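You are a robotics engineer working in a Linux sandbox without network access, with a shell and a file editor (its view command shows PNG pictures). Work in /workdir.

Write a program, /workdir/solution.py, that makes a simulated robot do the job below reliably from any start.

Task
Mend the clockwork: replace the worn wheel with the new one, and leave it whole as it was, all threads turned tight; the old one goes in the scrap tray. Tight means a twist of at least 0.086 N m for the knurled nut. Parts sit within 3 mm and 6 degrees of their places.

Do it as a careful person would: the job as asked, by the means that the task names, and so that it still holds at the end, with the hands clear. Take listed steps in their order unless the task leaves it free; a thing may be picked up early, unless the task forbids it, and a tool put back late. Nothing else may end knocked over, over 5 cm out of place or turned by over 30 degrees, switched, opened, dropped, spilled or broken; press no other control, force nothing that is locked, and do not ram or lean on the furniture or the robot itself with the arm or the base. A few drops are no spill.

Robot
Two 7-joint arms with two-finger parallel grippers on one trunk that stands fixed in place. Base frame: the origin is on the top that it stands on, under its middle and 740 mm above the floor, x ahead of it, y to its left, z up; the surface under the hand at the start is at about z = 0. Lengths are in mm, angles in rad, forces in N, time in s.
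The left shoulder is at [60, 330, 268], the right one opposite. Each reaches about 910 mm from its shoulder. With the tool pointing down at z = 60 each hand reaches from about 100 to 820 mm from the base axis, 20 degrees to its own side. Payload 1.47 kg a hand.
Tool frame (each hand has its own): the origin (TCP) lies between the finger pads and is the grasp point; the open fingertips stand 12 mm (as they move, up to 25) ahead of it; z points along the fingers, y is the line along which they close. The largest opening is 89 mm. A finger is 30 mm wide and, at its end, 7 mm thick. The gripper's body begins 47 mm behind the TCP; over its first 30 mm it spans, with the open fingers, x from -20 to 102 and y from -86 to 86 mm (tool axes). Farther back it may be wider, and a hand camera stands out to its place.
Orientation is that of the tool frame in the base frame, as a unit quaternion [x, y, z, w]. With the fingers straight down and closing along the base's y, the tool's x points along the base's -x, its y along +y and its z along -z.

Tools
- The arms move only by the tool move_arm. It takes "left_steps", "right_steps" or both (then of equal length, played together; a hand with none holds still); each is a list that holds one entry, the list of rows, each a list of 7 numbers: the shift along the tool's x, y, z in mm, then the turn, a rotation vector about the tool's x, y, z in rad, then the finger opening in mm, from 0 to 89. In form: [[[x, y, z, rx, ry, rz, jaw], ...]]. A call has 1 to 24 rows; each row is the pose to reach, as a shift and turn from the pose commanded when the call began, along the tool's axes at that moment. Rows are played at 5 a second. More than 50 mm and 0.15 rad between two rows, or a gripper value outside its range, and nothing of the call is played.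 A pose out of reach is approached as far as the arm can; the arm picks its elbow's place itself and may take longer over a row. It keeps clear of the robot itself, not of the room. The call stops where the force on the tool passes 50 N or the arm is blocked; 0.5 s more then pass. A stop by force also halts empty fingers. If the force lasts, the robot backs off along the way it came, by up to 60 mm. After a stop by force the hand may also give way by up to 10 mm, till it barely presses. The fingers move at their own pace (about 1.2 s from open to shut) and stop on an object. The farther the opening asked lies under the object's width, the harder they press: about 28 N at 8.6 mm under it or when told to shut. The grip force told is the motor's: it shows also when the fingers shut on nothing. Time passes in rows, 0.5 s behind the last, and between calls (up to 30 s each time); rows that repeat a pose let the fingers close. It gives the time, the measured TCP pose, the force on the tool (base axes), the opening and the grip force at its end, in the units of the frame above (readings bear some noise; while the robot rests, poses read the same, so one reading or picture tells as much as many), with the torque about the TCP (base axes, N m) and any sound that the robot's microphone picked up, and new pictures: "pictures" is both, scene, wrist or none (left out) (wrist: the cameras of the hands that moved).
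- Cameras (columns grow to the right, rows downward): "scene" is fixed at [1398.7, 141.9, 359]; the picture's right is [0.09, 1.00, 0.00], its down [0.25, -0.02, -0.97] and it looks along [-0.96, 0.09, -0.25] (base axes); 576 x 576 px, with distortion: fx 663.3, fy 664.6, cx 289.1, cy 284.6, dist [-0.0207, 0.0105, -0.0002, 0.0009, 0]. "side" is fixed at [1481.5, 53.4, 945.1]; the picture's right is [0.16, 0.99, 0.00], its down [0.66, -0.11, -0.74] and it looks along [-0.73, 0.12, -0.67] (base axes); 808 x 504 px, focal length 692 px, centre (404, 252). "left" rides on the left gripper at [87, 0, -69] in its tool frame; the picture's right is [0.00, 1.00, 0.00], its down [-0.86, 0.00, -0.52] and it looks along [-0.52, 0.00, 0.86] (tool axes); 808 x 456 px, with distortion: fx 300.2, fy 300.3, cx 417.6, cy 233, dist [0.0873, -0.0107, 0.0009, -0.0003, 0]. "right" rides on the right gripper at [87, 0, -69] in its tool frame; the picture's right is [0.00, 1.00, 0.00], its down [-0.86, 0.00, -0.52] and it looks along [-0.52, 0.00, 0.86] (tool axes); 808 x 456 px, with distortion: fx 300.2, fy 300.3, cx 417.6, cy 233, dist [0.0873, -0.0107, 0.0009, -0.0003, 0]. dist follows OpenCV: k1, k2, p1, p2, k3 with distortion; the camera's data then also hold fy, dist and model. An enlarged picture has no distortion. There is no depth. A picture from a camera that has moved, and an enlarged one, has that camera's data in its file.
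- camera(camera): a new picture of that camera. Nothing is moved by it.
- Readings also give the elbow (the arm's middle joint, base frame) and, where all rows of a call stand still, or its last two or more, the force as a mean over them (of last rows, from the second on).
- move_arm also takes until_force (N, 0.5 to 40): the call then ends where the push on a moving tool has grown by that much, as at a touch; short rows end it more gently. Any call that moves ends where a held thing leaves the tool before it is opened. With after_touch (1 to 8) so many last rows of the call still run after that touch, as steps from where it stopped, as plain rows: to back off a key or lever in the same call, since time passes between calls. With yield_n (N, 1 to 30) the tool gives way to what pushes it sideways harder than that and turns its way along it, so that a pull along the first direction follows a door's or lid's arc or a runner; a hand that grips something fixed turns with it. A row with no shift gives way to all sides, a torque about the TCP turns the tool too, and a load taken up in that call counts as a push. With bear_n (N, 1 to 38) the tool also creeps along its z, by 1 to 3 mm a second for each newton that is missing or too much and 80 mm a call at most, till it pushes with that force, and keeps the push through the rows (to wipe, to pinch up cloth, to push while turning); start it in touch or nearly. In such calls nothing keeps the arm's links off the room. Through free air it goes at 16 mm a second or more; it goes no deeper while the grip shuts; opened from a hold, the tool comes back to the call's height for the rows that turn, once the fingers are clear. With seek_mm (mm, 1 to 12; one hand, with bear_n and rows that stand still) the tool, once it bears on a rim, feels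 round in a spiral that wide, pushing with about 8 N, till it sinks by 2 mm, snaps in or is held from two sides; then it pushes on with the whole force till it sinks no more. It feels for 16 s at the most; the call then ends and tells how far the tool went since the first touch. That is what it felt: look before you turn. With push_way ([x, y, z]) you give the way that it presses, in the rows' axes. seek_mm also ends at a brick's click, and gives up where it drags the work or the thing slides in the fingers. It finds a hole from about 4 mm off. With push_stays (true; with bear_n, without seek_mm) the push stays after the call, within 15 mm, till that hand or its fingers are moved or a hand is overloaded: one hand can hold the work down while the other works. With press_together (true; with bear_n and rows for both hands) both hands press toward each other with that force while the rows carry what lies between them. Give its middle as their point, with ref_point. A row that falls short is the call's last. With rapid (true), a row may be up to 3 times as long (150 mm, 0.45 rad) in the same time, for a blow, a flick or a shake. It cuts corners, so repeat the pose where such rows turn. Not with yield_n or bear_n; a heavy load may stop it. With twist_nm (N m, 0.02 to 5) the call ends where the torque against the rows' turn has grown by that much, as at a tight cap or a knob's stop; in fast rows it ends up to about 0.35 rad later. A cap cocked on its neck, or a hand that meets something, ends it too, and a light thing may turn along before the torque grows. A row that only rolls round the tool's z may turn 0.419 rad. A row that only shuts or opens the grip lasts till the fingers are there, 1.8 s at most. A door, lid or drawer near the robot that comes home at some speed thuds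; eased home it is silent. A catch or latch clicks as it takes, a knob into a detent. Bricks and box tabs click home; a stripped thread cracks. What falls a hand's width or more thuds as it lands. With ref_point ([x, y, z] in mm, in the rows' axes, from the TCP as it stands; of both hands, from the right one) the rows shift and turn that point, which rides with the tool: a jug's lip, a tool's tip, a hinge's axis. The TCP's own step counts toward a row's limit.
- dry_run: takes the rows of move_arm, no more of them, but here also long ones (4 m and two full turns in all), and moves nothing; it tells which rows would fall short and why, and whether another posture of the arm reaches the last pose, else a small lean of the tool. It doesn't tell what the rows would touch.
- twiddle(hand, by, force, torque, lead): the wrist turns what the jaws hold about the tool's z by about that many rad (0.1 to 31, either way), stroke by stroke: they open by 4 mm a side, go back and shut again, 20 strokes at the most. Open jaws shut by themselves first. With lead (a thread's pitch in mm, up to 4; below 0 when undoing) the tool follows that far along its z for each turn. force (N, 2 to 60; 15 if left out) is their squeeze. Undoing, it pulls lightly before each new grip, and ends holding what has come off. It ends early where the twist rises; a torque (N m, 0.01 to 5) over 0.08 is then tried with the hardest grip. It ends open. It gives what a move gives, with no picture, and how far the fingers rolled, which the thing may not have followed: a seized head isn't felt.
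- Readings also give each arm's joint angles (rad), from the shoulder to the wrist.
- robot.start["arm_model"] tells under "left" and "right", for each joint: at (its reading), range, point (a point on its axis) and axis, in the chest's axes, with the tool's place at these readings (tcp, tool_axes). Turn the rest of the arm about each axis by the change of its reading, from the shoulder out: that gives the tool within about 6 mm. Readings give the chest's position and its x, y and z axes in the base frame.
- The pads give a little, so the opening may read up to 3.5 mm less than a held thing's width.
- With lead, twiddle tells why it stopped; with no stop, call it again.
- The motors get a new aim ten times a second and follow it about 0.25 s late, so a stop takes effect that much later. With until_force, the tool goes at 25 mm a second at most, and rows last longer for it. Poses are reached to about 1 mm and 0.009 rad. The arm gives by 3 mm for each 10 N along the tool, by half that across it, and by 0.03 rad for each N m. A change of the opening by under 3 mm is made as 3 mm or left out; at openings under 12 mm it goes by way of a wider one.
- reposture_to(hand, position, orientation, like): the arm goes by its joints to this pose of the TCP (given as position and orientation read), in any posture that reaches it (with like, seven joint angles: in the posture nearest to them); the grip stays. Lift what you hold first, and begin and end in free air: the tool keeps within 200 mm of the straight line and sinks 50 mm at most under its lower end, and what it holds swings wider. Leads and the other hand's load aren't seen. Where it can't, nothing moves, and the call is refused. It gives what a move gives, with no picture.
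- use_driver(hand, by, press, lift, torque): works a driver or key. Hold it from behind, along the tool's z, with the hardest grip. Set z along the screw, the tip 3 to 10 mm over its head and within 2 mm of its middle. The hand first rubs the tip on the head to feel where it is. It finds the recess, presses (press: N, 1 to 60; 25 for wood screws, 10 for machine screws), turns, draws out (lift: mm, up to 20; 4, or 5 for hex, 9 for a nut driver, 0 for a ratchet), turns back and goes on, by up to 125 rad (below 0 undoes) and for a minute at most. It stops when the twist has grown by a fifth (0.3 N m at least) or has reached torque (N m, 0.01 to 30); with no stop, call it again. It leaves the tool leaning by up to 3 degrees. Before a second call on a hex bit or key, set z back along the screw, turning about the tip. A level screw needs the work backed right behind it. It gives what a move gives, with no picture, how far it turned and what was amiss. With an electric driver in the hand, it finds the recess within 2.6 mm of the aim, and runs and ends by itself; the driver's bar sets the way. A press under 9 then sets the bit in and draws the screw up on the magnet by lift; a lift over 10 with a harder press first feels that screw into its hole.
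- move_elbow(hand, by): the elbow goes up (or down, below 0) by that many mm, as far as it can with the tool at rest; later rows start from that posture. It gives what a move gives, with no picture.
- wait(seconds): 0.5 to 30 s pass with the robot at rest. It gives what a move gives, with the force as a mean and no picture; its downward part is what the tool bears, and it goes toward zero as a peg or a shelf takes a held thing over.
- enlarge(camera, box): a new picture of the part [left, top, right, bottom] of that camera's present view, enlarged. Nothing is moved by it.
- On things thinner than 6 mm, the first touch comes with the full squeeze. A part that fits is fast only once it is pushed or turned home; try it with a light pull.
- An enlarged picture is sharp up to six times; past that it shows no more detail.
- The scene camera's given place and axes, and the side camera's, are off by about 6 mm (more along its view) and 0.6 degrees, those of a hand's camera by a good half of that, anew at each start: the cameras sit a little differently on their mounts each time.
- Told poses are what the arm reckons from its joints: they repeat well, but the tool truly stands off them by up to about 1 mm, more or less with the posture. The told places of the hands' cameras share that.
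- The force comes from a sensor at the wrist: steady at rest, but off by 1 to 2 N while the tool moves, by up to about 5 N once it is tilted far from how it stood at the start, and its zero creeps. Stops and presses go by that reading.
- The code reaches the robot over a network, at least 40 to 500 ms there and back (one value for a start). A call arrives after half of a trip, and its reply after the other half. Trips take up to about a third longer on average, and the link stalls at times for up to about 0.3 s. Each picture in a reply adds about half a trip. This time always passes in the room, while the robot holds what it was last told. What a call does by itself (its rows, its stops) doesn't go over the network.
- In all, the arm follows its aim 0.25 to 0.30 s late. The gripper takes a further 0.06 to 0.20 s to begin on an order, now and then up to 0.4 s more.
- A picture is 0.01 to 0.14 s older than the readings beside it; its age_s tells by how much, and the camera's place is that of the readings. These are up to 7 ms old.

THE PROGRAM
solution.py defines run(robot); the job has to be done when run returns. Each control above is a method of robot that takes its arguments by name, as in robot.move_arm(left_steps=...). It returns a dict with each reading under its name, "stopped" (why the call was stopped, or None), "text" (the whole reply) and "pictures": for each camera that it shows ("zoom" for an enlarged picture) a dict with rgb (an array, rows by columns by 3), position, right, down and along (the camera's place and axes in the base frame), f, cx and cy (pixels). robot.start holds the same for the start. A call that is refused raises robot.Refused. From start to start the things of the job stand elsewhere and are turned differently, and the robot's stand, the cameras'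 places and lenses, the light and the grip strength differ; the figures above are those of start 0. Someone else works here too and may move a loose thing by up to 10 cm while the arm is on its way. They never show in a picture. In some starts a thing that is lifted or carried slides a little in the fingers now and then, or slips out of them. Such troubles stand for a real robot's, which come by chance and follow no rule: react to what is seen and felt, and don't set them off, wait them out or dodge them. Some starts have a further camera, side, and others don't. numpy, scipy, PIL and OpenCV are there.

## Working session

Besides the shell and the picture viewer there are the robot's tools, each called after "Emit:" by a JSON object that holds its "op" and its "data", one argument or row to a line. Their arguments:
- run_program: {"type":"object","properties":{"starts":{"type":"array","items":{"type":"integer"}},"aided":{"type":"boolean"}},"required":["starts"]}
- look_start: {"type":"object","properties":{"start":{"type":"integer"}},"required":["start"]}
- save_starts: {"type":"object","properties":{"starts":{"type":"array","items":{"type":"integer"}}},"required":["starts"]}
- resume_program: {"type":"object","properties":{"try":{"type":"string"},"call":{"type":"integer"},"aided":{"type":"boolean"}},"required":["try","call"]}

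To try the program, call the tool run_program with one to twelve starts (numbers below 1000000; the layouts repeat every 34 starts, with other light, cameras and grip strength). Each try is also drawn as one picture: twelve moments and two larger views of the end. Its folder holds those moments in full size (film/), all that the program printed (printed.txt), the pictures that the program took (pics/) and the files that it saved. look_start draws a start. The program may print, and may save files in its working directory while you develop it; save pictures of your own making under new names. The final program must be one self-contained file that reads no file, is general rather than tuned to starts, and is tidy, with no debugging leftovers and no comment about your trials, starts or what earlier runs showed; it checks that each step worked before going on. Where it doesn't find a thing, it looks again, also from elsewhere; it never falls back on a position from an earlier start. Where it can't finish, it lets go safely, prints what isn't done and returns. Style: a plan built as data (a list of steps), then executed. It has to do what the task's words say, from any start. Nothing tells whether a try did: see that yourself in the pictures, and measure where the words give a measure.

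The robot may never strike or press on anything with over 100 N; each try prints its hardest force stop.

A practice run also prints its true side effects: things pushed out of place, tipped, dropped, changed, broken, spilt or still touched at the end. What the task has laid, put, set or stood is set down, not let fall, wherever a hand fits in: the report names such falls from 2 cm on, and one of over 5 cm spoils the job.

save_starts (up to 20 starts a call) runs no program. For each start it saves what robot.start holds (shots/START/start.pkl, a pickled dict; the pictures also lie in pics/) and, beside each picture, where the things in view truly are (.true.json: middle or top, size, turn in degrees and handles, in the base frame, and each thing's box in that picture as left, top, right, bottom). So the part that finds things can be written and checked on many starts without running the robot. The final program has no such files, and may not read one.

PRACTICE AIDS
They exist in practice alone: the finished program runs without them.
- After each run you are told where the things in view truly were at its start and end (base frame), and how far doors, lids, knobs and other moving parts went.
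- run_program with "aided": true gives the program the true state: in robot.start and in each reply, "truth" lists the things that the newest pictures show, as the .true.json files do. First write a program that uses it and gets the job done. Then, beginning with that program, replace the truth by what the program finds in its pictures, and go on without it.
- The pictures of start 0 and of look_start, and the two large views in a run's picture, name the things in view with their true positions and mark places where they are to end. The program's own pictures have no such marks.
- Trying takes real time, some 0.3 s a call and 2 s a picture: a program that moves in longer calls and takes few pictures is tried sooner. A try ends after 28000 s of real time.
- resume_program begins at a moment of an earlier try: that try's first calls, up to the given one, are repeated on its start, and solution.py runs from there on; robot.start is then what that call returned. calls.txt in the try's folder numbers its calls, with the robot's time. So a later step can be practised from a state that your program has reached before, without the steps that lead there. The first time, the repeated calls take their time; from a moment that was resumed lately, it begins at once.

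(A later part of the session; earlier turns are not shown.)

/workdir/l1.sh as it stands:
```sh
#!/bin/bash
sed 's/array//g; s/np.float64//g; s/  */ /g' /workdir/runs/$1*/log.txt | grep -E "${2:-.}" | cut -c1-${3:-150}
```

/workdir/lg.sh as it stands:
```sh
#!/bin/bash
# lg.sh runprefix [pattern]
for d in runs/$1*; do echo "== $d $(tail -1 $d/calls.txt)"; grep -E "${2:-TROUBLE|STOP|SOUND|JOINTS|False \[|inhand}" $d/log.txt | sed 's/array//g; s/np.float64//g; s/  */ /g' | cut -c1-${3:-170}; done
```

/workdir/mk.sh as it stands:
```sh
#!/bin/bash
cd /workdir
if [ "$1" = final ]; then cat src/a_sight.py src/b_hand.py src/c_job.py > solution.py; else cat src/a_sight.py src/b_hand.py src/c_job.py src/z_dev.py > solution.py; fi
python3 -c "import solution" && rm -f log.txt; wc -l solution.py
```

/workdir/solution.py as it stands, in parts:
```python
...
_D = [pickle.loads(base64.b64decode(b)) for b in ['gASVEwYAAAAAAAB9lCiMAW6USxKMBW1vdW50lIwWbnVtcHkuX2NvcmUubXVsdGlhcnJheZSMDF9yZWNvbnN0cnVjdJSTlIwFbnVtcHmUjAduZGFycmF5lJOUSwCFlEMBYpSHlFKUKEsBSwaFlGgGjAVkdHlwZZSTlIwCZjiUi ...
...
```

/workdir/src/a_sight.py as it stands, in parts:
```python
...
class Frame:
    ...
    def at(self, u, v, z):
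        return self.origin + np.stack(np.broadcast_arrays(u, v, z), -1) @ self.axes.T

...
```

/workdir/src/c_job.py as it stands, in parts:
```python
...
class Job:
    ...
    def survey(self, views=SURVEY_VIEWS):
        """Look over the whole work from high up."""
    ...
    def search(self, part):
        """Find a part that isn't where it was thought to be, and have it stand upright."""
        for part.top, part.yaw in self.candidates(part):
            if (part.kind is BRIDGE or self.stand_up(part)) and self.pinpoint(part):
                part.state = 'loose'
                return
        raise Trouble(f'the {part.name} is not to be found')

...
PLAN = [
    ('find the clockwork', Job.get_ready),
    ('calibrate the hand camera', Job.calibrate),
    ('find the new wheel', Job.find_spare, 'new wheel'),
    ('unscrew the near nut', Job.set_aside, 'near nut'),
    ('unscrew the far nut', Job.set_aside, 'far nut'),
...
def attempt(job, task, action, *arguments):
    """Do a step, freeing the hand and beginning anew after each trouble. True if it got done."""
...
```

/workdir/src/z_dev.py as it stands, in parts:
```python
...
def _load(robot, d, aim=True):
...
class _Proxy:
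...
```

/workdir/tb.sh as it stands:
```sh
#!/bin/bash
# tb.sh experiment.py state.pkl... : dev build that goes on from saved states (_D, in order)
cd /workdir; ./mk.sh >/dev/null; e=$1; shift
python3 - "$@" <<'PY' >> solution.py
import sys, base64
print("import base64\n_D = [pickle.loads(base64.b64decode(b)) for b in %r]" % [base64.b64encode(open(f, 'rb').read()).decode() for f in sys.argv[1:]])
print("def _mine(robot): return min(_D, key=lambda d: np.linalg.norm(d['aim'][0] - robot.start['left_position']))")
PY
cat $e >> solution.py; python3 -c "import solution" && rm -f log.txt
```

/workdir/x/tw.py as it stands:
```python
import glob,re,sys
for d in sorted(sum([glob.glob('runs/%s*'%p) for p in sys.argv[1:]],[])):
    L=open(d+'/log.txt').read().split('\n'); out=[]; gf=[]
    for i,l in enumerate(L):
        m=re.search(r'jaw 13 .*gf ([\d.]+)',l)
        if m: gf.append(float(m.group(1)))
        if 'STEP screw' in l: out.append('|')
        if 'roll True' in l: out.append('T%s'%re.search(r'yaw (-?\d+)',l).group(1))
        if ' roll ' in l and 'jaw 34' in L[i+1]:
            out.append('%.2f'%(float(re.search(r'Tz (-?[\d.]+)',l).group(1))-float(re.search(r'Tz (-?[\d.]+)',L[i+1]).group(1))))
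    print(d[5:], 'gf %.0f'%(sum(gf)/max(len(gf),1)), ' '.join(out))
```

Emit:
{"op": "resume_program", "data": {
  "try": "037_start282",
  "call": 72
}}

```text
start 282: the program crashed; ended at 195 s after 10 calls; force stops 0; side effects: none; picture: runs/042_start282/film.png
truly, at the start (base frame, mm): barrel wheel middle [502.0, 212.0, 50.0], turned 45.0 degrees; six spoke wheel middle [527.0, 238.0, 53.0], turned 45.0 degrees; escape wheel middle [572.0, 282.0, 60.0], turned 45.0 degrees; new wheel middle [472.0, 38.0, 33.0], turned -147.0 degrees; movement bridge middle [534.0, 244.0, 85.0], turned 45.0 degrees; knurled nut middle [469.0, 179.0, 98.0], turned 45.0 degrees; knurled nut middle [599.0, 309.0, 98.0], turned 45.0 degrees; worn wheel middle [551.0, 261.0, 57.0], turned 45.0 degrees; scrap tray top [732.0, 258.0, 16.0], turned 45.0 degrees; clock leaflet middle [346.0, 438.0, 133.0], turned 41.0 degrees; clockwork middle [534.0, 244.0, 55.0], turned 45.0 degrees; green project board middle [576.0, 202.0, 16.0], turned 45.0 degrees; scrap tray middle [732.0, 258.0, 23.0], turned 45.0 degrees
truly, at the end (base frame, mm): barrel wheel middle [502.0, 212.0, 50.0], turned 45.0 degrees; six spoke wheel middle [527.0, 238.0, 53.0], turned 45.0 degrees; escape wheel middle [572.0, 282.0, 60.0], turned 45.0 degrees; new wheel middle [472.0, 38.0, 33.0], turned -147.0 degrees; movement bridge middle [534.0, 244.0, 85.0], turned 45.0 degrees; knurled nut middle [531.0, 85.0, 20.0], turned -39.0 degrees; knurled nut middle [599.0, 309.0, 98.0], turned 45.0 degrees; worn wheel middle [551.0, 261.0, 57.0], turned 45.0 degrees; scrap tray top [732.0, 258.0, 16.0], turned 45.0 degrees; green project board middle [576.0, 202.0, 16.0], turned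 45.0 degrees; clockwork middle [534.0, 244.0, 55.0], turned 45.0 degrees; scrap tray middle [732.0, 258.0, 23.0], turned 45.0 degrees; clock leaflet middle [346.0, 438.0, 133.0], turned 41.0 degrees; bulb holder middle [403.0, 78.0, -300.0], turned 45.0 degrees
Traceback (most recent call last):
  File "solution.py", line 1604, in run
    print('stood:', j.stand_up(part))
                    ~~~~~~~~~~^^^^^^
  File "solution.py", line 1198, in stand_up
    self.set_down_in_open(pointing_down(self.clock.yaw - 90))
    ~~~~~~~~~~~~~~~~~~~~~^^^^^^^^^^^^^^^^^^^^^^^^^^^^^^^^^^^^
  File "solution.py", line 1503, in g
    r = f(self, *a, **k)
  File "solution.py", line 1267, in set_down_in_open
    self.travel(self.resting_place(spot, upright) + 20 * UP, upright)
    ~~~~~~~~~~~^^^^^^^^^^^^^^^^^^^^^^^^^^^^^^^^^^^^^^^^^^^^^^^^^^^^^^
  File "solution.py", line 1018, in travel
    hand.follow(hand.line(way[0][0], hand.aim_axes, step) + way)
    ~~~~~~~~~~~^^^^^^^^^^^^^^^^^^^^^^^^^^^^^^^^^^^^^^^^^^^^^^^^^
  File "solution.py", line 693, in follow
    stopped = self.play(rows + rows[-1:])
  File "solution.py", line 663, in play
    raise Trouble('it slipped out of the fingers')
<run_path>.Trouble: it slipped out of the fingers
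```

```bash
cd /workdir && ./l1.sh 042 "." 200 | tail -12
```

```text
 2 176.4 strays True [(([-157., -122.]), ([22., 20.])), (([-206., -179.]), ([12., 12.]))]
 4 180.7 rings 0.32
 4 180.7 rest (([-93.87, -86.52, 24. ]), -99, 0)
 4 180.7 handiest 0 of 6 [-93.84 -86.49 53. ]
 7 189.8 feel to 53.0 False p [528.9 116.4 52.9] e [ 0.17 -0.14 -0.1 ] F [0. 0. 0.2] Tz 0.0 w 26.4
 8 191.5 jaw 0 p [528.8 116.3 52.8] e [ 0.07 -0.24 -0.2 ] F [0.2 0.1 0.3] Tz 0.0 w 16.1 gf 26.2
 9 193.2 PINCHED [ 0.04 5.98 28.8 ] [0. 1. 0.] 16.1 p [528.4 116.2 66.9] e [-0.27 -0.27 -0.08] F [ 0. 0. -0.4] Tz 0.0 w 16.1
 9 193.2 handiest 0 of 150 [-354.27 -108.99 40.8 ]
 9 193.2 way near nut -93,-86,35 -122,-89,75 -151,-91,76 -180,-94,76 -209,-96,67 -238,-99,66 -267,-101,26 -296,-104,14 -325,-106,14 -354,-108,20 -354,-108,20
 10 193.2 STOP stopped in row 6 (left hand): the held thing left the tool; the commanded pose is now the measured one
```

```bash
cd /workdir && cat > x/e8.py <<'E'
def run(robot):
    j = _load(_Proxy(robot), _D[0], False)
    part = j.parts['near nut']; part.state = 'lost'
    part.pin.seen, part.pin.held = np.array([-92.66, -0.37]), np.array([-92.77, -0.45])
    j.survey()
    part.top = part.baulked = j.clock.at(-94, -87, 28)
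    def step(job):
        if part.state != 'loose':
            job.search(part)
    attempt(j, 'nut', step)
    attempt(j, *PLAN[-1])
E
./tb.sh x/e8.py runs/037_start282/state_3.pkl
```

```text
(no output)
```

Emit:
{"op": "resume_program", "data": {
  "try": "037_start282",
  "call": 72
}}

```text
start 282: the program ran to its end; ended at 278 s after 48 calls; force stops 0; side effects: none; picture: runs/043_start282/film.png
truly, at the start (base frame, mm): barrel wheel middle [502.0, 212.0, 50.0], turned 45.0 degrees; six spoke wheel middle [527.0, 238.0, 53.0], turned 45.0 degrees; escape wheel middle [572.0, 282.0, 60.0], turned 45.0 degrees; new wheel middle [472.0, 38.0, 33.0], turned -147.0 degrees; movement bridge middle [534.0, 244.0, 85.0], turned 45.0 degrees; knurled nut middle [469.0, 179.0, 98.0], turned 45.0 degrees; knurled nut middle [599.0, 309.0, 98.0], turned 45.0 degrees; worn wheel middle [551.0, 261.0, 57.0], turned 45.0 degrees; scrap tray top [732.0, 258.0, 16.0], turned 45.0 degrees; clock leaflet middle [346.0, 438.0, 133.0], turned 41.0 degrees; clockwork middle [534.0, 244.0, 55.0], turned 45.0 degrees; green project board middle [576.0, 202.0, 16.0], turned 45.0 degrees; scrap tray middle [732.0, 258.0, 23.0], turned 45.0 degrees
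truly, at the end (base frame, mm): barrel wheel middle [502.0, 212.0, 50.0], turned 45.0 degrees; six spoke wheel middle [527.0, 238.0, 53.0], turned 45.0 degrees; escape wheel middle [572.0, 282.0, 60.0], turned 45.0 degrees; new wheel middle [472.0, 38.0, 33.0], turned -147.0 degrees; movement bridge middle [534.0, 244.0, 85.0], turned 45.0 degrees; knurled nut middle [286.0, -74.0, 8.0], turned 22.0 degrees; knurled nut middle [599.0, 309.0, 98.0], turned 45.0 degrees; worn wheel middle [551.0, 261.0, 57.0], turned 45.0 degrees; scrap tray top [732.0, 258.0, 16.0], turned 45.0 degrees; clockwork middle [534.0, 244.0, 55.0], turned 45.0 degrees; green project board middle [576.0, 202.0, 16.0], turned 45.0 degrees; scrap tray middle [732.0, 258.0, 23.0], turned 45.0 degrees; clock leaflet middle [346.0, 438.0, 133.0], turned 41.0 degrees
```

```bash
cd /workdir && ./l1.sh 043 "rest|PINCHED|RAISED|jaw 0|TROUBLE|JOINTS|STOP|lower|pinpoint" 130; ./mk.sh
```

```text
 6 184.5 rest (([-94.01, -86.47, 24. ]), -98, 0)
 10 195.4 jaw 0 p [528.3 116.1 52.8] e [-0.11 -0.47 -0.2 ] F [0. 0.1 0.2] Tz 0.0 w 16.1 gf 25.8
 11 197.0 PINCHED [ 0.42 6.09 28.8 ] [0. 1. 0.] 16.1 p [527.9 115.8 67. ] e [-0.4 -0.62 0. ] F [ 0. 0.2 -0.6] Tz 0.0 w 16.1
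 15 209.8 lower near nut [-350. -109. 0.] p [360.4 -82.9 41.1] e [0.24 0.17 0. ] F [0. 0.2 0.6] Tz -0.01 w 16.1
 17 213.0 RAISED [1.306, 0.368, -0.377, 2.065, 0.197, 0.74, 0.019]
 19 217.3 rest (([-354.66, -109.47, 12. ]), -178, 0)
 24 228.2 rest (([-356.25, -109.32, 12. ]), -180, 0)
 27 232.8 rest (([-356.5 , -109.33, 12. ]), -180, 0)
 35 251.5 lower near nut [-404. -49. 0.] p [291.1 -69. 28. ] e [ 0.33 -0.73 0. ] F [ 2.6 -0.5 1.8] Tz -0.28 w 23.1
 37 254.6 RAISED [0.885, 0.663, -0.407, 2.07, 1.309, 1.518, -2.758]
 40 259.4 rest (([-400.19, -49.7 , 9.75]), -45, 90)
 47 272.6 pinpoint near nut True [285.19 -74.56 16. ]
1595 solution.py
```

Emit:
{"op": "run_program", "data": {
  "starts": [319,320,321,322,323,325,326,327,330,331,332,333]
}}

```text
start 319: the program ran to its end; ended at 910 s after 393 calls; force stops 0; side effects: none; picture: runs/044_start319/film.png
truly, at the start (base frame, mm): barrel wheel middle [537.0, 247.0, 50.0], turned 45.0 degrees; six spoke wheel middle [563.0, 273.0, 53.0], turned 45.0 degrees; escape wheel middle [607.0, 317.0, 60.0], turned 45.0 degrees; new wheel middle [436.0, 180.0, 33.0], turned 90.0 degrees; movement bridge middle [569.0, 279.0, 85.0], turned 45.0 degrees; knurled nut middle [504.0, 214.0, 98.0], turned 45.0 degrees; knurled nut middle [634.0, 344.0, 98.0], turned 45.0 degrees; worn wheel middle [586.0, 296.0, 57.0], turned 45.0 degrees; scrap tray top [767.0, 293.0, 16.0], turned 45.0 degrees; clock leaflet middle [381.0, 457.0, 133.0], turned 58.0 degrees; clockwork middle [569.0, 279.0, 55.0], turned 45.0 degrees; green project board middle [612.0, 237.0, 16.0], turned 45.0 degrees
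truly, at the end (base frame, mm): barrel wheel middle [537.0, 247.0, 50.0], turned 45.0 degrees; six spoke wheel middle [563.0, 273.0, 53.0], turned 45.0 degrees; escape wheel middle [607.0, 317.0, 60.0], turned 44.0 degrees; new wheel middle [586.0, 296.0, 57.0], turned 180.0 degrees; movement bridge middle [570.0, 279.0, 84.0], turned 45.0 degrees; knurled nut middle [504.0, 214.0, 98.0], turned 78.0 degrees; knurled nut middle [634.0, 344.0, 98.0], turned 75.0 degrees; worn wheel middle [761.0, 291.0, 37.0], turned -1.0 degrees; scrap tray top [767.0, 293.0, 16.0], turned 45.0 degrees; clockwork middle [569.0, 279.0, 55.0], turned 45.0 degrees; green project board middle [612.0, 237.0, 16.0], turned 45.0 degrees; scrap tray middle [767.0, 293.0, 23.0], turned 45.0 degrees; clock leaflet middle [381.0, 457.0, 133.0], turned 58.0 degrees
The clockwork is mended.

start 320: the program ran to its end; ended at 956 s after 522 calls; force stops 0; side effects: none; picture: runs/044_start320/film.png
truly, at the start (base frame, mm): barrel wheel middle [502.0, 283.0, 50.0], turned 45.0 degrees; six spoke wheel middle [527.0, 308.0, 53.0], turned 45.0 degrees; escape wheel middle [572.0, 353.0, 60.0], turned 45.0 degrees; new wheel middle [417.0, 81.0, 21.0], turned -30.0 degrees; movement bridge middle [534.0, 315.0, 85.0], turned 45.0 degrees; knurled nut middle [469.0, 250.0, 98.0], turned 45.0 degrees; knurled nut middle [599.0, 380.0, 98.0], turned 45.0 degrees; worn wheel middle [551.0, 332.0, 57.0], turned 45.0 degrees; scrap tray top [660.0, 255.0, 16.0], turned 127.0 degrees; clock leaflet middle [438.0, 523.0, 133.0], turned 36.0 degrees; clockwork middle [534.0, 315.0, 55.0], turned 45.0 degrees; green project board middle [576.0, 272.0, 16.0], turned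 45.0 degrees; scrap tray middle [660.0, 255.0, 23.0], turned 127.0 degrees
truly, at the end (base frame, mm): barrel wheel middle [502.0, 282.0, 50.0], turned 45.0 degrees; six spoke wheel middle [527.0, 307.0, 53.0], turned 45.0 degrees; escape wheel middle [572.0, 352.0, 60.0], turned 44.0 degrees; new wheel middle [551.0, 330.0, 57.0], turned -30.0 degrees; movement bridge middle [533.0, 314.0, 84.0], turned 45.0 degrees; knurled nut middle [468.0, 249.0, 98.0], turned 75.0 degrees; knurled nut middle [599.0, 379.0, 98.0], turned 76.0 degrees; worn wheel middle [649.0, 256.0, 37.0], turned 0.0 degrees; scrap tray top [660.0, 255.0, 16.0], turned 127.0 degrees; scrap tray middle [660.0, 255.0, 23.0], turned 127.0 degrees; clockwork middle [534.0, 314.0, 55.0], turned 45.0 degrees; green project board middle [576.0, 272.0, 16.0], turned 45.0 degrees; clock leaflet middle [438.0, 523.0, 133.0], turned 36.0 degrees
refit the bridge: it slipped out of the fingers
refit the bridge: the fingers met something on their way to the bridge
refit the bridge: the fingers met something on their way to the bridge
refit the bridge: the fingers met something on their way to the bridge
The clockwork is mended.

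start 321: the program ran to its end; ended at 856 s after 425 calls; force stops 0; side effects: none; picture: runs/044_start321/film.png
truly, at the start (base frame, mm): barrel wheel middle [502.0, 212.0, 50.0], turned 45.0 degrees; six spoke wheel middle [527.0, 238.0, 53.0], turned 45.0 degrees; escape wheel middle [572.0, 282.0, 60.0], turned 45.0 degrees; new wheel middle [436.0, 57.0, 33.0], turned -160.0 degrees; movement bridge middle [534.0, 244.0, 85.0], turned 45.0 degrees; knurled nut middle [469.0, 179.0, 98.0], turned 45.0 degrees; knurled nut middle [599.0, 309.0, 98.0], turned 45.0 degrees; worn wheel middle [551.0, 261.0, 57.0], turned 45.0 degrees; scrap tray top [732.0, 258.0, 16.0], turned 45.0 degrees; clock leaflet middle [397.0, 466.0, 133.0], turned 28.0 degrees; clockwork middle [534.0, 244.0, 55.0], turned 45.0 degrees; green project board middle [576.0, 202.0, 16.0], turned 45.0 degrees
truly, at the end (base frame, mm): barrel wheel middle [503.0, 212.0, 50.0], turned 45.0 degrees; six spoke wheel middle [528.0, 237.0, 53.0], turned 45.0 degrees; escape wheel middle [572.0, 282.0, 60.0], turned 39.0 degrees; new wheel middle [551.0, 260.0, 57.0], turned -160.0 degrees; movement bridge middle [535.0, 243.0, 84.0], turned 45.0 degrees; knurled nut middle [469.0, 178.0, 98.0], turned 76.0 degrees; knurled nut middle [600.0, 308.0, 98.0], turned 74.0 degrees; worn wheel middle [723.0, 257.0, 37.0], turned 1.0 degrees; scrap tray top [732.0, 258.0, 16.0], turned 45.0 degrees; clockwork middle [534.0, 243.0, 55.0], turned 45.0 degrees; green project board middle [577.0, 201.0, 16.0], turned 45.0 degrees; scrap tray middle [732.0, 258.0, 23.0], turned 45.0 degrees; clock leaflet middle [397.0, 466.0, 133.0], turned 28.0 degrees
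refit the escape wheel: it slipped out of the fingers
The clockwork is mended.

start 322: the program ran to its end; ended at 784 s after 410 calls; force stops 0; side effects: none; picture: runs/044_start322/film.png
truly, at the start (base frame, mm): barrel wheel middle [431.0, 212.0, 50.0], turned 45.0 degrees; six spoke wheel middle [457.0, 238.0, 53.0], turned 45.0 degrees; escape wheel middle [501.0, 282.0, 60.0], turned 45.0 degrees; new wheel middle [466.0, 108.0, 33.0], turned 59.0 degrees; movement bridge middle [463.0, 244.0, 85.0], turned 45.0 degrees; knurled nut middle [398.0, 179.0, 98.0], turned 45.0 degrees; knurled nut middle [528.0, 309.0, 98.0], turned 45.0 degrees; worn wheel middle [480.0, 261.0, 57.0], turned 45.0 degrees; scrap tray top [586.0, 189.0, 16.0], turned 29.0 degrees; clock leaflet middle [358.0, 453.0, 133.0], turned 50.0 degrees; green project board middle [506.0, 202.0, 16.0], turned 45.0 degrees; scrap tray middle [586.0, 189.0, 23.0], turned 29.0 degrees; clockwork middle [463.0, 244.0, 55.0], turned 45.0 degrees
truly, at the end (base frame, mm): barrel wheel middle [431.0, 212.0, 50.0], turned 45.0 degrees; six spoke wheel middle [457.0, 238.0, 53.0], turned 45.0 degrees; escape wheel middle [501.0, 282.0, 60.0], turned 45.0 degrees; new wheel middle [480.0, 261.0, 57.0], turned 59.0 degrees; movement bridge middle [463.0, 244.0, 84.0], turned 45.0 degrees; knurled nut middle [398.0, 179.0, 98.0], turned 74.0 degrees; knurled nut middle [528.0, 309.0, 98.0], turned 77.0 degrees; worn wheel middle [577.0, 191.0, 37.0], turned 0.0 degrees; scrap tray top [586.0, 189.0, 16.0], turned 29.0 degrees; scrap tray middle [586.0, 189.0, 23.0], turned 29.0 degrees; clockwork middle [463.0, 244.0, 55.0], turned 45.0 degrees; green project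 board middle [506.0, 201.0, 16.0], turned 45.0 degrees; clock leaflet middle [358.0, 453.0, 133.0], turned 50.0 degrees
The clockwork is mended.

start 323: the program ran to its end; ended at 821 s after 405 calls; force stops 0; side effects: none; picture: runs/044_start323/film.png
truly, at the start (base frame, mm): barrel wheel middle [502.0, 283.0, 50.0], turned 45.0 degrees; six spoke wheel middle [527.0, 308.0, 53.0], turned 45.0 degrees; escape wheel middle [572.0, 353.0, 60.0], turned 45.0 degrees; new wheel middle [459.0, 163.0, 33.0], turned 26.0 degrees; movement bridge middle [534.0, 315.0, 85.0], turned 45.0 degrees; knurled nut middle [469.0, 250.0, 98.0], turned 45.0 degrees; knurled nut middle [599.0, 380.0, 98.0], turned 45.0 degrees; worn wheel middle [551.0, 332.0, 57.0], turned 45.0 degrees; scrap tray top [660.0, 265.0, 16.0], turned 48.0 degrees; clock leaflet middle [355.0, 472.0, 133.0], turned 52.0 degrees; clockwork middle [534.0, 315.0, 55.0], turned 45.0 degrees; green project board middle [576.0, 272.0, 16.0], turned 45.0 degrees; scrap tray middle [660.0, 265.0, 23.0], turned 48.0 degrees
truly, at the end (base frame, mm): barrel wheel middle [502.0, 283.0, 50.0], turned 45.0 degrees; six spoke wheel middle [528.0, 308.0, 53.0], turned 45.0 degrees; escape wheel middle [572.0, 353.0, 60.0], turned 46.0 degrees; new wheel middle [551.0, 331.0, 57.0], turned 26.0 degrees; movement bridge middle [534.0, 314.0, 84.0], turned 45.0 degrees; knurled nut middle [469.0, 249.0, 98.0], turned 79.0 degrees; knurled nut middle [599.0, 380.0, 98.0], turned 79.0 degrees; worn wheel middle [651.0, 265.0, 37.0], turned 1.0 degrees; scrap tray top [660.0, 265.0, 16.0], turned 48.0 degrees; scrap tray middle [660.0, 265.0, 23.0], turned 48.0 degrees; clockwork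 middle [534.0, 315.0, 55.0], turned 45.0 degrees; green project board middle [576.0, 272.0, 16.0], turned 45.0 degrees; clock leaflet middle [355.0, 472.0, 133.0], turned 52.0 degrees
The clockwork is mended.

start 325: the program ran to its end; ended at 830 s after 397 calls; force stops 0; side effects: none; picture: runs/044_start325/film.png
truly, at the start (base frame, mm): barrel wheel middle [537.0, 247.0, 50.0], turned 45.0 degrees; six spoke wheel middle [563.0, 273.0, 53.0], turned 45.0 degrees; escape wheel middle [607.0, 317.0, 60.0], turned 45.0 degrees; new wheel middle [498.0, 8.0, 21.0], turned -157.0 degrees; movement bridge middle [569.0, 279.0, 85.0], turned 45.0 degrees; knurled nut middle [504.0, 214.0, 98.0], turned 45.0 degrees; knurled nut middle [634.0, 344.0, 98.0], turned 45.0 degrees; worn wheel middle [586.0, 296.0, 57.0], turned 45.0 degrees; scrap tray top [767.0, 293.0, 16.0], turned 45.0 degrees; clock leaflet middle [447.0, 503.0, 133.0], turned 54.0 degrees; clockwork middle [569.0, 279.0, 55.0], turned 45.0 degrees; green project board middle [612.0, 237.0, 16.0], turned 45.0 degrees
truly, at the end (base frame, mm): barrel wheel middle [537.0, 248.0, 50.0], turned 45.0 degrees; six spoke wheel middle [562.0, 273.0, 53.0], turned 45.0 degrees; escape wheel middle [607.0, 318.0, 60.0], turned 46.0 degrees; new wheel middle [586.0, 297.0, 57.0], turned -157.0 degrees; movement bridge middle [569.0, 280.0, 84.0], turned 45.0 degrees; knurled nut middle [504.0, 215.0, 98.0], turned 73.0 degrees; knurled nut middle [634.0, 345.0, 98.0], turned 74.0 degrees; worn wheel middle [760.0, 293.0, 37.0], turned 3.0 degrees; scrap tray top [767.0, 293.0, 16.0], turned 45.0 degrees; clockwork middle [569.0, 280.0, 55.0], turned 45.0 degrees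; green project board middle [612.0, 237.0, 16.0], turned 45.0 degrees; scrap tray middle [767.0, 293.0, 23.0], turned 45.0 degrees; clock leaflet middle [447.0, 503.0, 133.0], turned 54.0 degrees
The clockwork is mended.

start 326: the program ran to its end; ended at 783 s after 405 calls; force stops 0; side effects: none; picture: runs/044_start326/film.png
truly, at the start (base frame, mm): barrel wheel middle [502.0, 212.0, 50.0], turned 45.0 degrees; six spoke wheel middle [527.0, 238.0, 53.0], turned 45.0 degrees; escape wheel middle [572.0, 282.0, 60.0], turned 45.0 degrees; new wheel middle [409.0, 120.0, 33.0], turned 57.0 degrees; movement bridge middle [534.0, 244.0, 85.0], turned 45.0 degrees; knurled nut middle [469.0, 179.0, 98.0], turned 45.0 degrees; knurled nut middle [599.0, 309.0, 98.0], turned 45.0 degrees; worn wheel middle [551.0, 261.0, 57.0], turned 45.0 degrees; scrap tray top [732.0, 258.0, 16.0], turned 45.0 degrees; clock leaflet middle [360.0, 467.0, 133.0], turned 58.0 degrees; clockwork middle [534.0, 244.0, 55.0], turned 45.0 degrees; green project board middle [576.0, 202.0, 16.0], turned 45.0 degrees
truly, at the end (base frame, mm): barrel wheel middle [502.0, 212.0, 50.0], turned 45.0 degrees; six spoke wheel middle [527.0, 238.0, 53.0], turned 45.0 degrees; escape wheel middle [572.0, 282.0, 60.0], turned 46.0 degrees; new wheel middle [550.0, 261.0, 57.0], turned 57.0 degrees; movement bridge middle [534.0, 244.0, 84.0], turned 45.0 degrees; knurled nut middle [468.0, 179.0, 98.0], turned 80.0 degrees; knurled nut middle [598.0, 309.0, 98.0], turned 80.0 degrees; worn wheel middle [722.0, 258.0, 37.0], turned -4.0 degrees; scrap tray top [732.0, 258.0, 16.0], turned 45.0 degrees; clockwork middle [533.0, 244.0, 55.0], turned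 45.0 degrees; green project board middle [576.0, 201.0, 16.0], turned 45.0 degrees; scrap tray middle [732.0, 258.0, 23.0], turned 45.0 degrees; clock leaflet middle [360.0, 467.0, 133.0], turned 58.0 degrees
The clockwork is mended.

start 327: the program ran to its end; ended at 867 s after 427 calls; force stops 0; side effects: none; picture: runs/044_start327/film.png
truly, at the start (base frame, mm): barrel wheel middle [502.0, 283.0, 50.0], turned 45.0 degrees; six spoke wheel middle [527.0, 308.0, 53.0], turned 45.0 degrees; escape wheel middle [572.0, 353.0, 60.0], turned 45.0 degrees; new wheel middle [441.0, 132.0, 33.0], turned 148.0 degrees; movement bridge middle [534.0, 315.0, 85.0], turned 45.0 degrees; knurled nut middle [469.0, 250.0, 98.0], turned 45.0 degrees; knurled nut middle [599.0, 380.0, 98.0], turned 45.0 degrees; worn wheel middle [551.0, 332.0, 57.0], turned 45.0 degrees; scrap tray top [732.0, 329.0, 16.0], turned 45.0 degrees; clock leaflet middle [381.0, 468.0, 133.0], turned 46.0 degrees; clockwork middle [534.0, 315.0, 55.0], turned 45.0 degrees; green project board middle [576.0, 272.0, 16.0], turned 45.0 degrees
truly, at the end (base frame, mm): barrel wheel middle [502.0, 283.0, 50.0], turned 45.0 degrees; six spoke wheel middle [527.0, 308.0, 53.0], turned 45.0 degrees; escape wheel middle [572.0, 353.0, 60.0], turned 45.0 degrees; new wheel middle [550.0, 332.0, 57.0], turned 149.0 degrees; movement bridge middle [534.0, 315.0, 84.0], turned 45.0 degrees; knurled nut middle [468.0, 250.0, 98.0], turned 71.0 degrees; knurled nut middle [599.0, 380.0, 98.0], turned 77.0 degrees; worn wheel middle [721.0, 326.0, 37.0], turned 0.0 degrees; scrap tray top [732.0, 329.0, 16.0], turned 45.0 degrees; clockwork middle [533.0, 315.0,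 55.0], turned 45.0 degrees; green project board middle [576.0, 272.0, 16.0], turned 45.0 degrees; scrap tray middle [732.0, 329.0, 23.0], turned 45.0 degrees; clock leaflet middle [381.0, 468.0, 133.0], turned 46.0 degrees
screw the near nut tight: the near nut does not stand where it stood
The clockwork is mended.

start 330: the program ran to its end; ended at 890 s after 461 calls; force stops 0; side effects: none; picture: runs/044_start330/film.png
truly, at the start (base frame, mm): barrel wheel middle [502.0, 283.0, 50.0], turned 45.0 degrees; six spoke wheel middle [528.0, 308.0, 53.0], turned 45.0 degrees; escape wheel middle [572.0, 353.0, 60.0], turned 45.0 degrees; new wheel middle [474.0, 140.0, 33.0], turned 109.0 degrees; movement bridge middle [534.0, 315.0, 85.0], turned 45.0 degrees; knurled nut middle [469.0, 250.0, 98.0], turned 45.0 degrees; knurled nut middle [599.0, 380.0, 98.0], turned 45.0 degrees; worn wheel middle [551.0, 332.0, 57.0], turned 45.0 degrees; scrap tray top [732.0, 329.0, 16.0], turned 45.0 degrees; clock leaflet middle [337.0, 495.0, 133.0], turned 36.0 degrees; clockwork middle [534.0, 315.0, 55.0], turned 45.0 degrees; green project board middle [576.0, 272.0, 16.0], turned 45.0 degrees
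truly, at the end (base frame, mm): barrel wheel middle [501.0, 283.0, 50.0], turned 45.0 degrees; six spoke wheel middle [527.0, 309.0, 53.0], turned 45.0 degrees; escape wheel middle [572.0, 353.0, 60.0], turned 41.0 degrees; new wheel middle [550.0, 332.0, 57.0], turned -158.0 degrees; movement bridge middle [534.0, 315.0, 84.0], turned 45.0 degrees; knurled nut middle [468.0, 250.0, 98.0], turned 80.0 degrees; knurled nut middle [599.0, 380.0, 98.0], turned 76.0 degrees; worn wheel middle [722.0, 328.0, 37.0], turned 0.0 degrees; scrap tray top [732.0, 329.0, 16.0], turned 45.0 degrees; clockwork middle [533.0, 315.0, 55.0], turned 45.0 degrees; green project board middle [576.0, 272.0, 16.0], turned 45.0 degrees; scrap tray middle [732.0, 329.0, 23.0], turned 45.0 degrees; clock leaflet middle [337.0, 495.0, 133.0], turned 36.0 degrees
fit the new wheel: the new wheel has slid between the fingers
refit the bridge: the fingers missed the bridge
refit the bridge: the bridge does not stand where it stood
The clockwork is mended.

start 331: the program ran to its end; ended at 1076 s after 520 calls; force stops 0; side effects: none; picture: runs/044_start331/film.png
truly, at the start (base frame, mm): barrel wheel middle [573.0, 212.0, 50.0], turned 45.0 degrees; six spoke wheel middle [598.0, 238.0, 53.0], turned 45.0 degrees; escape wheel middle [643.0, 282.0, 60.0], turned 45.0 degrees; new wheel middle [504.0, 77.0, 33.0], turned 14.0 degrees; movement bridge middle [605.0, 244.0, 85.0], turned 45.0 degrees; knurled nut middle [540.0, 179.0, 98.0], turned 45.0 degrees; knurled nut middle [670.0, 309.0, 98.0], turned 45.0 degrees; worn wheel middle [622.0, 261.0, 57.0], turned 45.0 degrees; scrap tray top [739.0, 179.0, 16.0], turned 175.0 degrees; clock leaflet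 middle [387.0, 383.0, 133.0], turned 38.0 degrees; clockwork middle [605.0, 244.0, 55.0], turned 45.0 degrees; green project board middle [647.0, 202.0, 16.0], turned 45.0 degrees
truly, at the end (base frame, mm): barrel wheel middle [572.0, 212.0, 50.0], turned 45.0 degrees; six spoke wheel middle [598.0, 237.0, 53.0], turned 45.0 degrees; escape wheel middle [643.0, 282.0, 60.0], turned 50.0 degrees; new wheel middle [621.0, 260.0, 57.0], turned 14.0 degrees; movement bridge middle [605.0, 243.0, 84.0], turned 45.0 degrees; knurled nut middle [539.0, 178.0, 98.0], turned 77.0 degrees; knurled nut middle [669.0, 309.0, 98.0], turned 77.0 degrees; worn wheel middle [733.0, 179.0, 37.0], turned 0.0 degrees; scrap tray top [739.0, 179.0, 16.0], turned 175.0 degrees; scrap tray middle [739.0, 179.0, 23.0], turned 175.0 degrees; clockwork middle [604.0, 244.0, 55.0], turned 45.0 degrees; green project board middle [647.0, 201.0, 16.0], turned 45.0 degrees; clock leaflet middle [387.0, 383.0, 133.0], turned 38.0 degrees
lift off the bridge: it slipped out of the fingers
refit the bridge: the fingers missed the bridge
refit the bridge: the bridge does not stand where it stood
refit the bridge: the bridge has slid between the fingers
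screw the far nut tight: the far nut has slid between the fingers
The clockwork is mended.

start 332: the program ran to its end; ended at 875 s after 410 calls; force stops 0; side effects: none; picture: runs/044_start332/film.png
truly, at the start (base frame, mm): barrel wheel middle [431.0, 212.0, 50.0], turned 45.0 degrees; six spoke wheel middle [457.0, 238.0, 53.0], turned 45.0 degrees; escape wheel middle [501.0, 282.0, 60.0], turned 45.0 degrees; new wheel middle [371.0, 31.0, 33.0], turned -81.0 degrees; movement bridge middle [463.0, 244.0, 85.0], turned 45.0 degrees; knurled nut middle [398.0, 179.0, 98.0], turned 45.0 degrees; knurled nut middle [528.0, 309.0, 98.0], turned 45.0 degrees; worn wheel middle [480.0, 261.0, 57.0], turned 45.0 degrees; scrap tray top [661.0, 258.0, 16.0], turned 45.0 degrees; clock leaflet middle [343.0, 498.0, 133.0], turned 26.0 degrees; clockwork middle [463.0, 244.0, 55.0], turned 45.0 degrees; green project board middle [506.0, 202.0, 16.0], turned 45.0 degrees
truly, at the end (base frame, mm): barrel wheel middle [431.0, 212.0, 50.0], turned 45.0 degrees; six spoke wheel middle [457.0, 238.0, 53.0], turned 45.0 degrees; escape wheel middle [501.0, 282.0, 60.0], turned 45.0 degrees; new wheel middle [480.0, 261.0, 57.0], turned -81.0 degrees; movement bridge middle [463.0, 244.0, 84.0], turned 44.0 degrees; knurled nut middle [398.0, 179.0, 98.0], turned 74.0 degrees; knurled nut middle [528.0, 309.0, 98.0], turned 74.0 degrees; worn wheel middle [652.0, 258.0, 37.0], turned 4.0 degrees; scrap tray top [661.0, 258.0, 16.0], turned 45.0 degrees; clockwork middle [463.0, 244.0, 55.0], turned 45.0 degrees; green project board middle [506.0, 201.0, 16.0], turned 45.0 degrees; scrap tray middle [661.0, 258.0, 23.0], turned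 45.0 degrees; clock leaflet middle [343.0, 498.0, 133.0], turned 26.0 degrees
The clockwork is mended.

start 333: the program ran to its end; ended at 830 s after 406 calls; force stops 0; side effects: none; picture: runs/044_start333/film.png
truly, at the start (base frame, mm): barrel wheel middle [502.0, 212.0, 50.0], turned 45.0 degrees; six spoke wheel middle [528.0, 238.0, 53.0], turned 45.0 degrees; escape wheel middle [572.0, 282.0, 60.0], turned 45.0 degrees; new wheel middle [436.0, 83.0, 33.0], turned 33.0 degrees; movement bridge middle [534.0, 244.0, 85.0], turned 45.0 degrees; knurled nut middle [469.0, 179.0, 98.0], turned 45.0 degrees; knurled nut middle [599.0, 309.0, 98.0], turned 45.0 degrees; worn wheel middle [551.0, 261.0, 57.0], turned 45.0 degrees; scrap tray top [732.0, 258.0, 16.0], turned 45.0 degrees; clock leaflet middle [370.0, 462.0, 133.0], turned 48.0 degrees; clockwork middle [534.0, 244.0, 55.0], turned 45.0 degrees; green project board middle [576.0, 202.0, 16.0], turned 45.0 degrees
truly, at the end (base frame, mm): barrel wheel middle [502.0, 212.0, 50.0], turned 45.0 degrees; six spoke wheel middle [528.0, 237.0, 53.0], turned 45.0 degrees; escape wheel middle [572.0, 281.0, 60.0], turned 48.0 degrees; new wheel middle [551.0, 260.0, 57.0], turned 34.0 degrees; movement bridge middle [534.0, 243.0, 84.0], turned 45.0 degrees; knurled nut middle [469.0, 179.0, 98.0], turned 75.0 degrees; knurled nut middle [599.0, 309.0, 98.0], turned -113.0 degrees; worn wheel middle [722.0, 258.0, 37.0], turned 0.0 degrees; scrap tray top [732.0, 258.0, 16.0], turned 45.0 degrees; clockwork middle [534.0, 244.0, 55.0], turned 45.0 degrees; green project board middle [576.0, 201.0, 16.0], turned 45.0 degrees; scrap tray middle [732.0, 258.0, 23.0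], turned 45.0 degrees; clock leaflet middle [370.0, 462.0, 133.0], turned 48.0 degrees
The clockwork is mended.
```

```bash
cd /workdir && cp src/*.py src_v5/; ./lg.sh 044 "STOP|SOUND|JOINTS" 130 | grep -v "^==" | head -20; python3 x/tw.py 044; ./l1.sh 044_start320 "." 190 | awk '/STEP refit the bridge/{p=1} /STEP screw the far/{p=0} p' | grep -v "rings\|ELBOW\|clock\|nudge\|strays" | cut -c1-135 | head -60
```

```text
 271 498.7 STOP stopped in row 13 (left hand): the held thing left the tool; the commanded pose is now the measured one
 236 470.7 STOP stopped in row 8 (left hand): the held thing left the tool; the commanded pose is now the measured one
 372 675.9 JOINTS [1.55, -0.36, -1.126, 2.527, -0.443, 0.829, -1.431] [399.3 177.9 122.5]
 374 682.1 JOINTS [1.546, -0.361, -1.122, 2.532, -0.452, 0.822, -1.421] [399.1 177.7 121.9]
 376 688.7 JOINTS [1.534, -0.356, -1.11, 2.534, -0.445, 0.819, -1.426] [398.9 177.7 122. ]
 378 695.2 JOINTS [1.534, -0.347, -1.112, 2.531, -0.433, 0.819, -1.433] [399.1 177.9 121.7]
 5 7.0 JOINTS [-0.131, -0.284, -0.206, 1.977, -0.059, 1.44, 2.819] [429.2 475.6 350. ]
 309 587.4 JOINTS [-0.117, 0.349, 0.03, 1.904, -0.021, 0.887, -2.267] [598.9 379.9 123.3]
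 311 594.8 JOINTS [-0.127, 0.351, 0.038, 1.901, -0.019, 0.892, -2.267] [598.9 379.8 123.6]
 313 601.9 JOINTS [-0.145, 0.353, 0.059, 1.899, -0.03, 0.892, -2.253] [598.7 379.4 122.6]
 315 608.3 JOINTS [-0.168, 0.353, 0.082, 1.899, -0.033, 0.894, -2.258] [598.4 379.1 122.9]
 317 614.6 JOINTS [-0.127, 0.353, 0.04, 1.904, -0.019, 0.885, -2.264] [598.5 379.6 121.6]
 319 621.2 JOINTS [-0.143, 0.354, 0.056, 1.897, -0.026, 0.894, -2.258] [598.8 379.8 122. ]
 321 627.6 JOINTS [-0.162, 0.356, 0.079, 1.901, -0.04, 0.887, -2.246] [598.6 379.5 120.9]
 323 634.3 JOINTS [-0.134, 0.356, 0.047, 1.899, -0.024, 0.888, -2.265] [598.8 379.9 120.7]
 325 640.9 JOINTS [-0.159, 0.358, 0.073, 1.899, -0.035, 0.888, -2.257] [598.6 379.7 120.7]
 327 647.2 JOINTS [-0.164, 0.358, 0.08, 1.902, -0.042, 0.885, -2.246] [598.8 379.5 119.8]
 329 653.8 JOINTS [-0.141, 0.358, 0.054, 1.904, -0.024, 0.883, -2.262] [598.7 379.5 119.4]
 331 660.4 JOINTS [-0.159, 0.354, 0.073, 1.909, -0.035, 0.874, -2.258] [598.4 379.3 119.3]
 335 673.2 JOINTS [-0.175, 0.356, 0.094, 1.908, -0.044, 0.881, -2.243] [597.6 378.2 118.9]
044_start319 gf 26 | T-86 0.11 | T-85 0.18
044_start320 gf 27 | T-85 0.11 | T-87 0.13
044_start321 gf 27 | T-87 0.14 | T-83 0.15
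044_start322 gf 26 | T-87 0.15 | T-86 -0.01 0.12
044_start323 gf 22 | T-87 0.07 0.15 | T-87 0.13
044_start325 gf 26 | T-91 0.17 | T-84 0.16
044_start326 gf 20 | T-85 0.10 | T-88 0.14
044_start327 gf 27 | T-90 | T-89 0.12
044_start330 gf 27 | T-87 0.11 | T-90 0.15
044_start331 gf 27 | T-87 0.15 | T-87 0.11
044_start332 gf 27 | T-89 0.11 | T-83 0.18
044_start333 gf 27 | T-92 0.16 | T-88 0.12
 255 476.2 STEP refit the bridge
 263 490.9 sight (([-343.16, -0.27, 11. ]), ([0.29, 0.13, 0. ]), 44.5)
 265 492.2 sight (([-343.22, -0.38, 11. ]), ([-0.05, -0.11, 0. ]), 44.5)
 265 492.2 pinpoint bridge True [289.45 72.35 11. ]
 267 495.6 feel to 29.0 False p [289.5 71.9 29. ] e [ 0.08 -0.44 0. ] F [-0.3 0. 0. ] Tz 0.01 w 30.0
 268 497.1 jaw 10 p [289.3 72.1 28.8] e [-0.12 -0.24 -0.2 ] F [-1. 0.4 0.4] Tz 0.09 w 19.9 gf 26.3
 269 497.1 sight (([-342.98, -0.51, 11. ]), ([ 0.24, -0.13, 0. ]), 44.1)
 269 497.1 hold bridge [ 0.49 0.04 17.8 ] tilt [0.11 0.04]
 270 498.7 way bridge -343,0,25 -315,-11,25 -288,-22,25 -261,-34,25 -234,-45,49 -207,-56,75 -180,-68,75 -152,-79,75 -123,-82,75 -94,-81
 271 498.7 STOP stopped in row 13 (left hand): the held thing left the tool; the commanded pose is now the measured one
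 271 502.0 TROUBLE refit the bridge: it slipped out of the fingers p [432.7 131.4 104.1] e [0. 0. 0.] F [-0.2 -0.3 -0.4] Tz 0.01 w 10.1
 276 507.5 sight None
 276 507.5 onpin bridge None
 278 511.5 places bridge [([-233.37, -49.67])]
 281 517.4 sight (([-235.23, -51.31, 11. ]), ([-1.86, -1.64, 0. ]), 45.5)
 283 518.7 sight (([-236.59, -51.19, 11. ]), ([-1.36, 0.11, 0. ]), 45.6)
 283 518.7 pinpoint bridge True [403.87 114.74 16.98]
 292 533.9 sight (([-232.5 , -50.99, 16.98]), ([-0.21, 0.01, 0. ]), 45.6)
 294 535.3 sight (([-232.16, -50.68, 16.98]), ([0.34, 0.31, 0. ]), 45.6)
 294 535.3 pinpoint bridge True [403. 114.29 15.44]
 296 538.9 feel to 33.4 True p [402.8 114. 36.3] e [-0.16 -0.23 0. ] F [-0.5 -0.3 0.2] Tz 0.0 w 30.0
 296 538.9 TROUBLE refit the bridge: the fingers met something on their way to the bridge p [402.8 114. 36.3] e [-0.16 -0.23 0. ] F [-0
 301 544.8 sight None
 301 544.8 onpin bridge None
 303 548.8 places bridge [([-233.05, -49.8 ])]
 307 555.6 sight (([-235.31, -51.12, 11. ]), ([-2.26, -1.32, 0. ]), 45.5)
 309 557.0 sight (([-236.53, -51.21, 11. ]), ([-1.22, -0.09, 0. ]), 45.6)
 309 557.0 pinpoint bridge True [403.54 114.39 16.31]
 318 572.0 sight (([-232.46, -50.87, 16.31]), ([0.29, 0.22, 0. ]), 45.6)
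 320 573.4 sight (([-232.48, -50.99, 16.31]), ([-0.02, -0.12, 0. ]), 45.6)
 320 573.4 pinpoint bridge True [403.72 114.7 16.41]
 322 577.0 feel to 34.4 True p [404.3 114.5 36.5] e [ 0.62 -0.2 0. ] F [-0.3 -0.2 0.4] Tz 0.02 w 30.5
 322 577.0 TROUBLE refit the bridge: the fingers met something on their way to the bridge p [404.3 114.5 36.5] e [ 0.62 -0.2 0. ] F [-0
 327 582.9 sight None
 327 582.9 onpin bridge None
 329 586.9 places bridge [([-233.08, -49.81])]
 333 593.7 sight (([-235.2 , -51.15, 11. ]), ([-2.11, -1.34, 0. ]), 45.6)
 335 595.1 sight (([-236.38, -51.27, 11. ]), ([-1.18, -0.12, 0. ]), 45.6)
 335 595.1 pinpoint bridge True [403.54 114.36 16.16]
 344 610.3 sight (([-232.59, -50.72, 16.16]), ([0.22, 0.49, 0. ]), 45.6)
 346 611.6 sight (([-232.55, -50.94, 16.16]), ([ 0.03, -0.22, 0. ]), 45.6)
 346 611.6 pinpoint bridge True [403.49 114.68 16.06]
 348 615.3 feel to 34.1 True p [403.9 114.1 36.2] e [ 0.43 -0.61 0. ] F [-0.5 0.2 0.7] Tz 0.01 w 30.5
 348 615.3 TROUBLE refit the bridge: the fingers met something on their way to the bridge p [403.9 114.1 36.2] e [ 0.43 -0.61 0. ] F [-
 353 621.2 sight None
 353 621.2 onpin bridge None
 355 625.1 places bridge [([-233.08, -49.8 ])]
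 359 631.9 sight (([-235.1 , -51.25, 11. ]), ([-2.02, -1.45, 0. ]), 45.5)
 361 633.2 sight (([-236.35, -51.07, 11. ]), ([-1.25, 0.18, 0. ]), 45.6)
 361 633.2 pinpoint bridge True [403.73 114.75 16.53]
 370 648.4 sight (([-232.72, -51.08, 16.53]), ([-0.13, -0.04, 0. ]), 45.6)
 372 649.8 sight (([-232.94, -51.38, 16.53]), ([-0.22, -0.29, 0. ]), 45.6)
 372 649.8 pinpoint bridge True [404.2 114.75 17.51]
 374 653.2 feel to 35.5 False p [404.3 114.7 36.4] e [ 0.08 -0.08 0.89] F [-1. 0.2 2.6] Tz 0.03 w 30.5
 375 654.6 jaw 10 p [404.2 115.3 36.7] e [-0.02 0.52 1.19] F [-2.5 1.7 4.4] Tz -0.01 w 19.9 gf 27.5
 376 654.6 sight (([-231.68, -51.04, 17.51]), ([0.58, 0.32, 0. ]), 45.5)
 376 654.6 hold bridge [ 0.13 0.12 19.19] tilt [ 0.19 -0.17]
 377 656.2 way bridge -232,-51,50 -203,-55,73 -175,-58,87 -146,-62,75 -118,-66,75 -89,-70,75 -61,-73,75 -32,-77,53 -4,-81,53 0,-57,98 0
 381 663.8 sight (([ 0.77, -0.34, 118.81]), ([ 0.27, -0.16, 0. ]), 44.4)
 381 663.8 shift bridge [ 0.27 0.16 -0. ]
```

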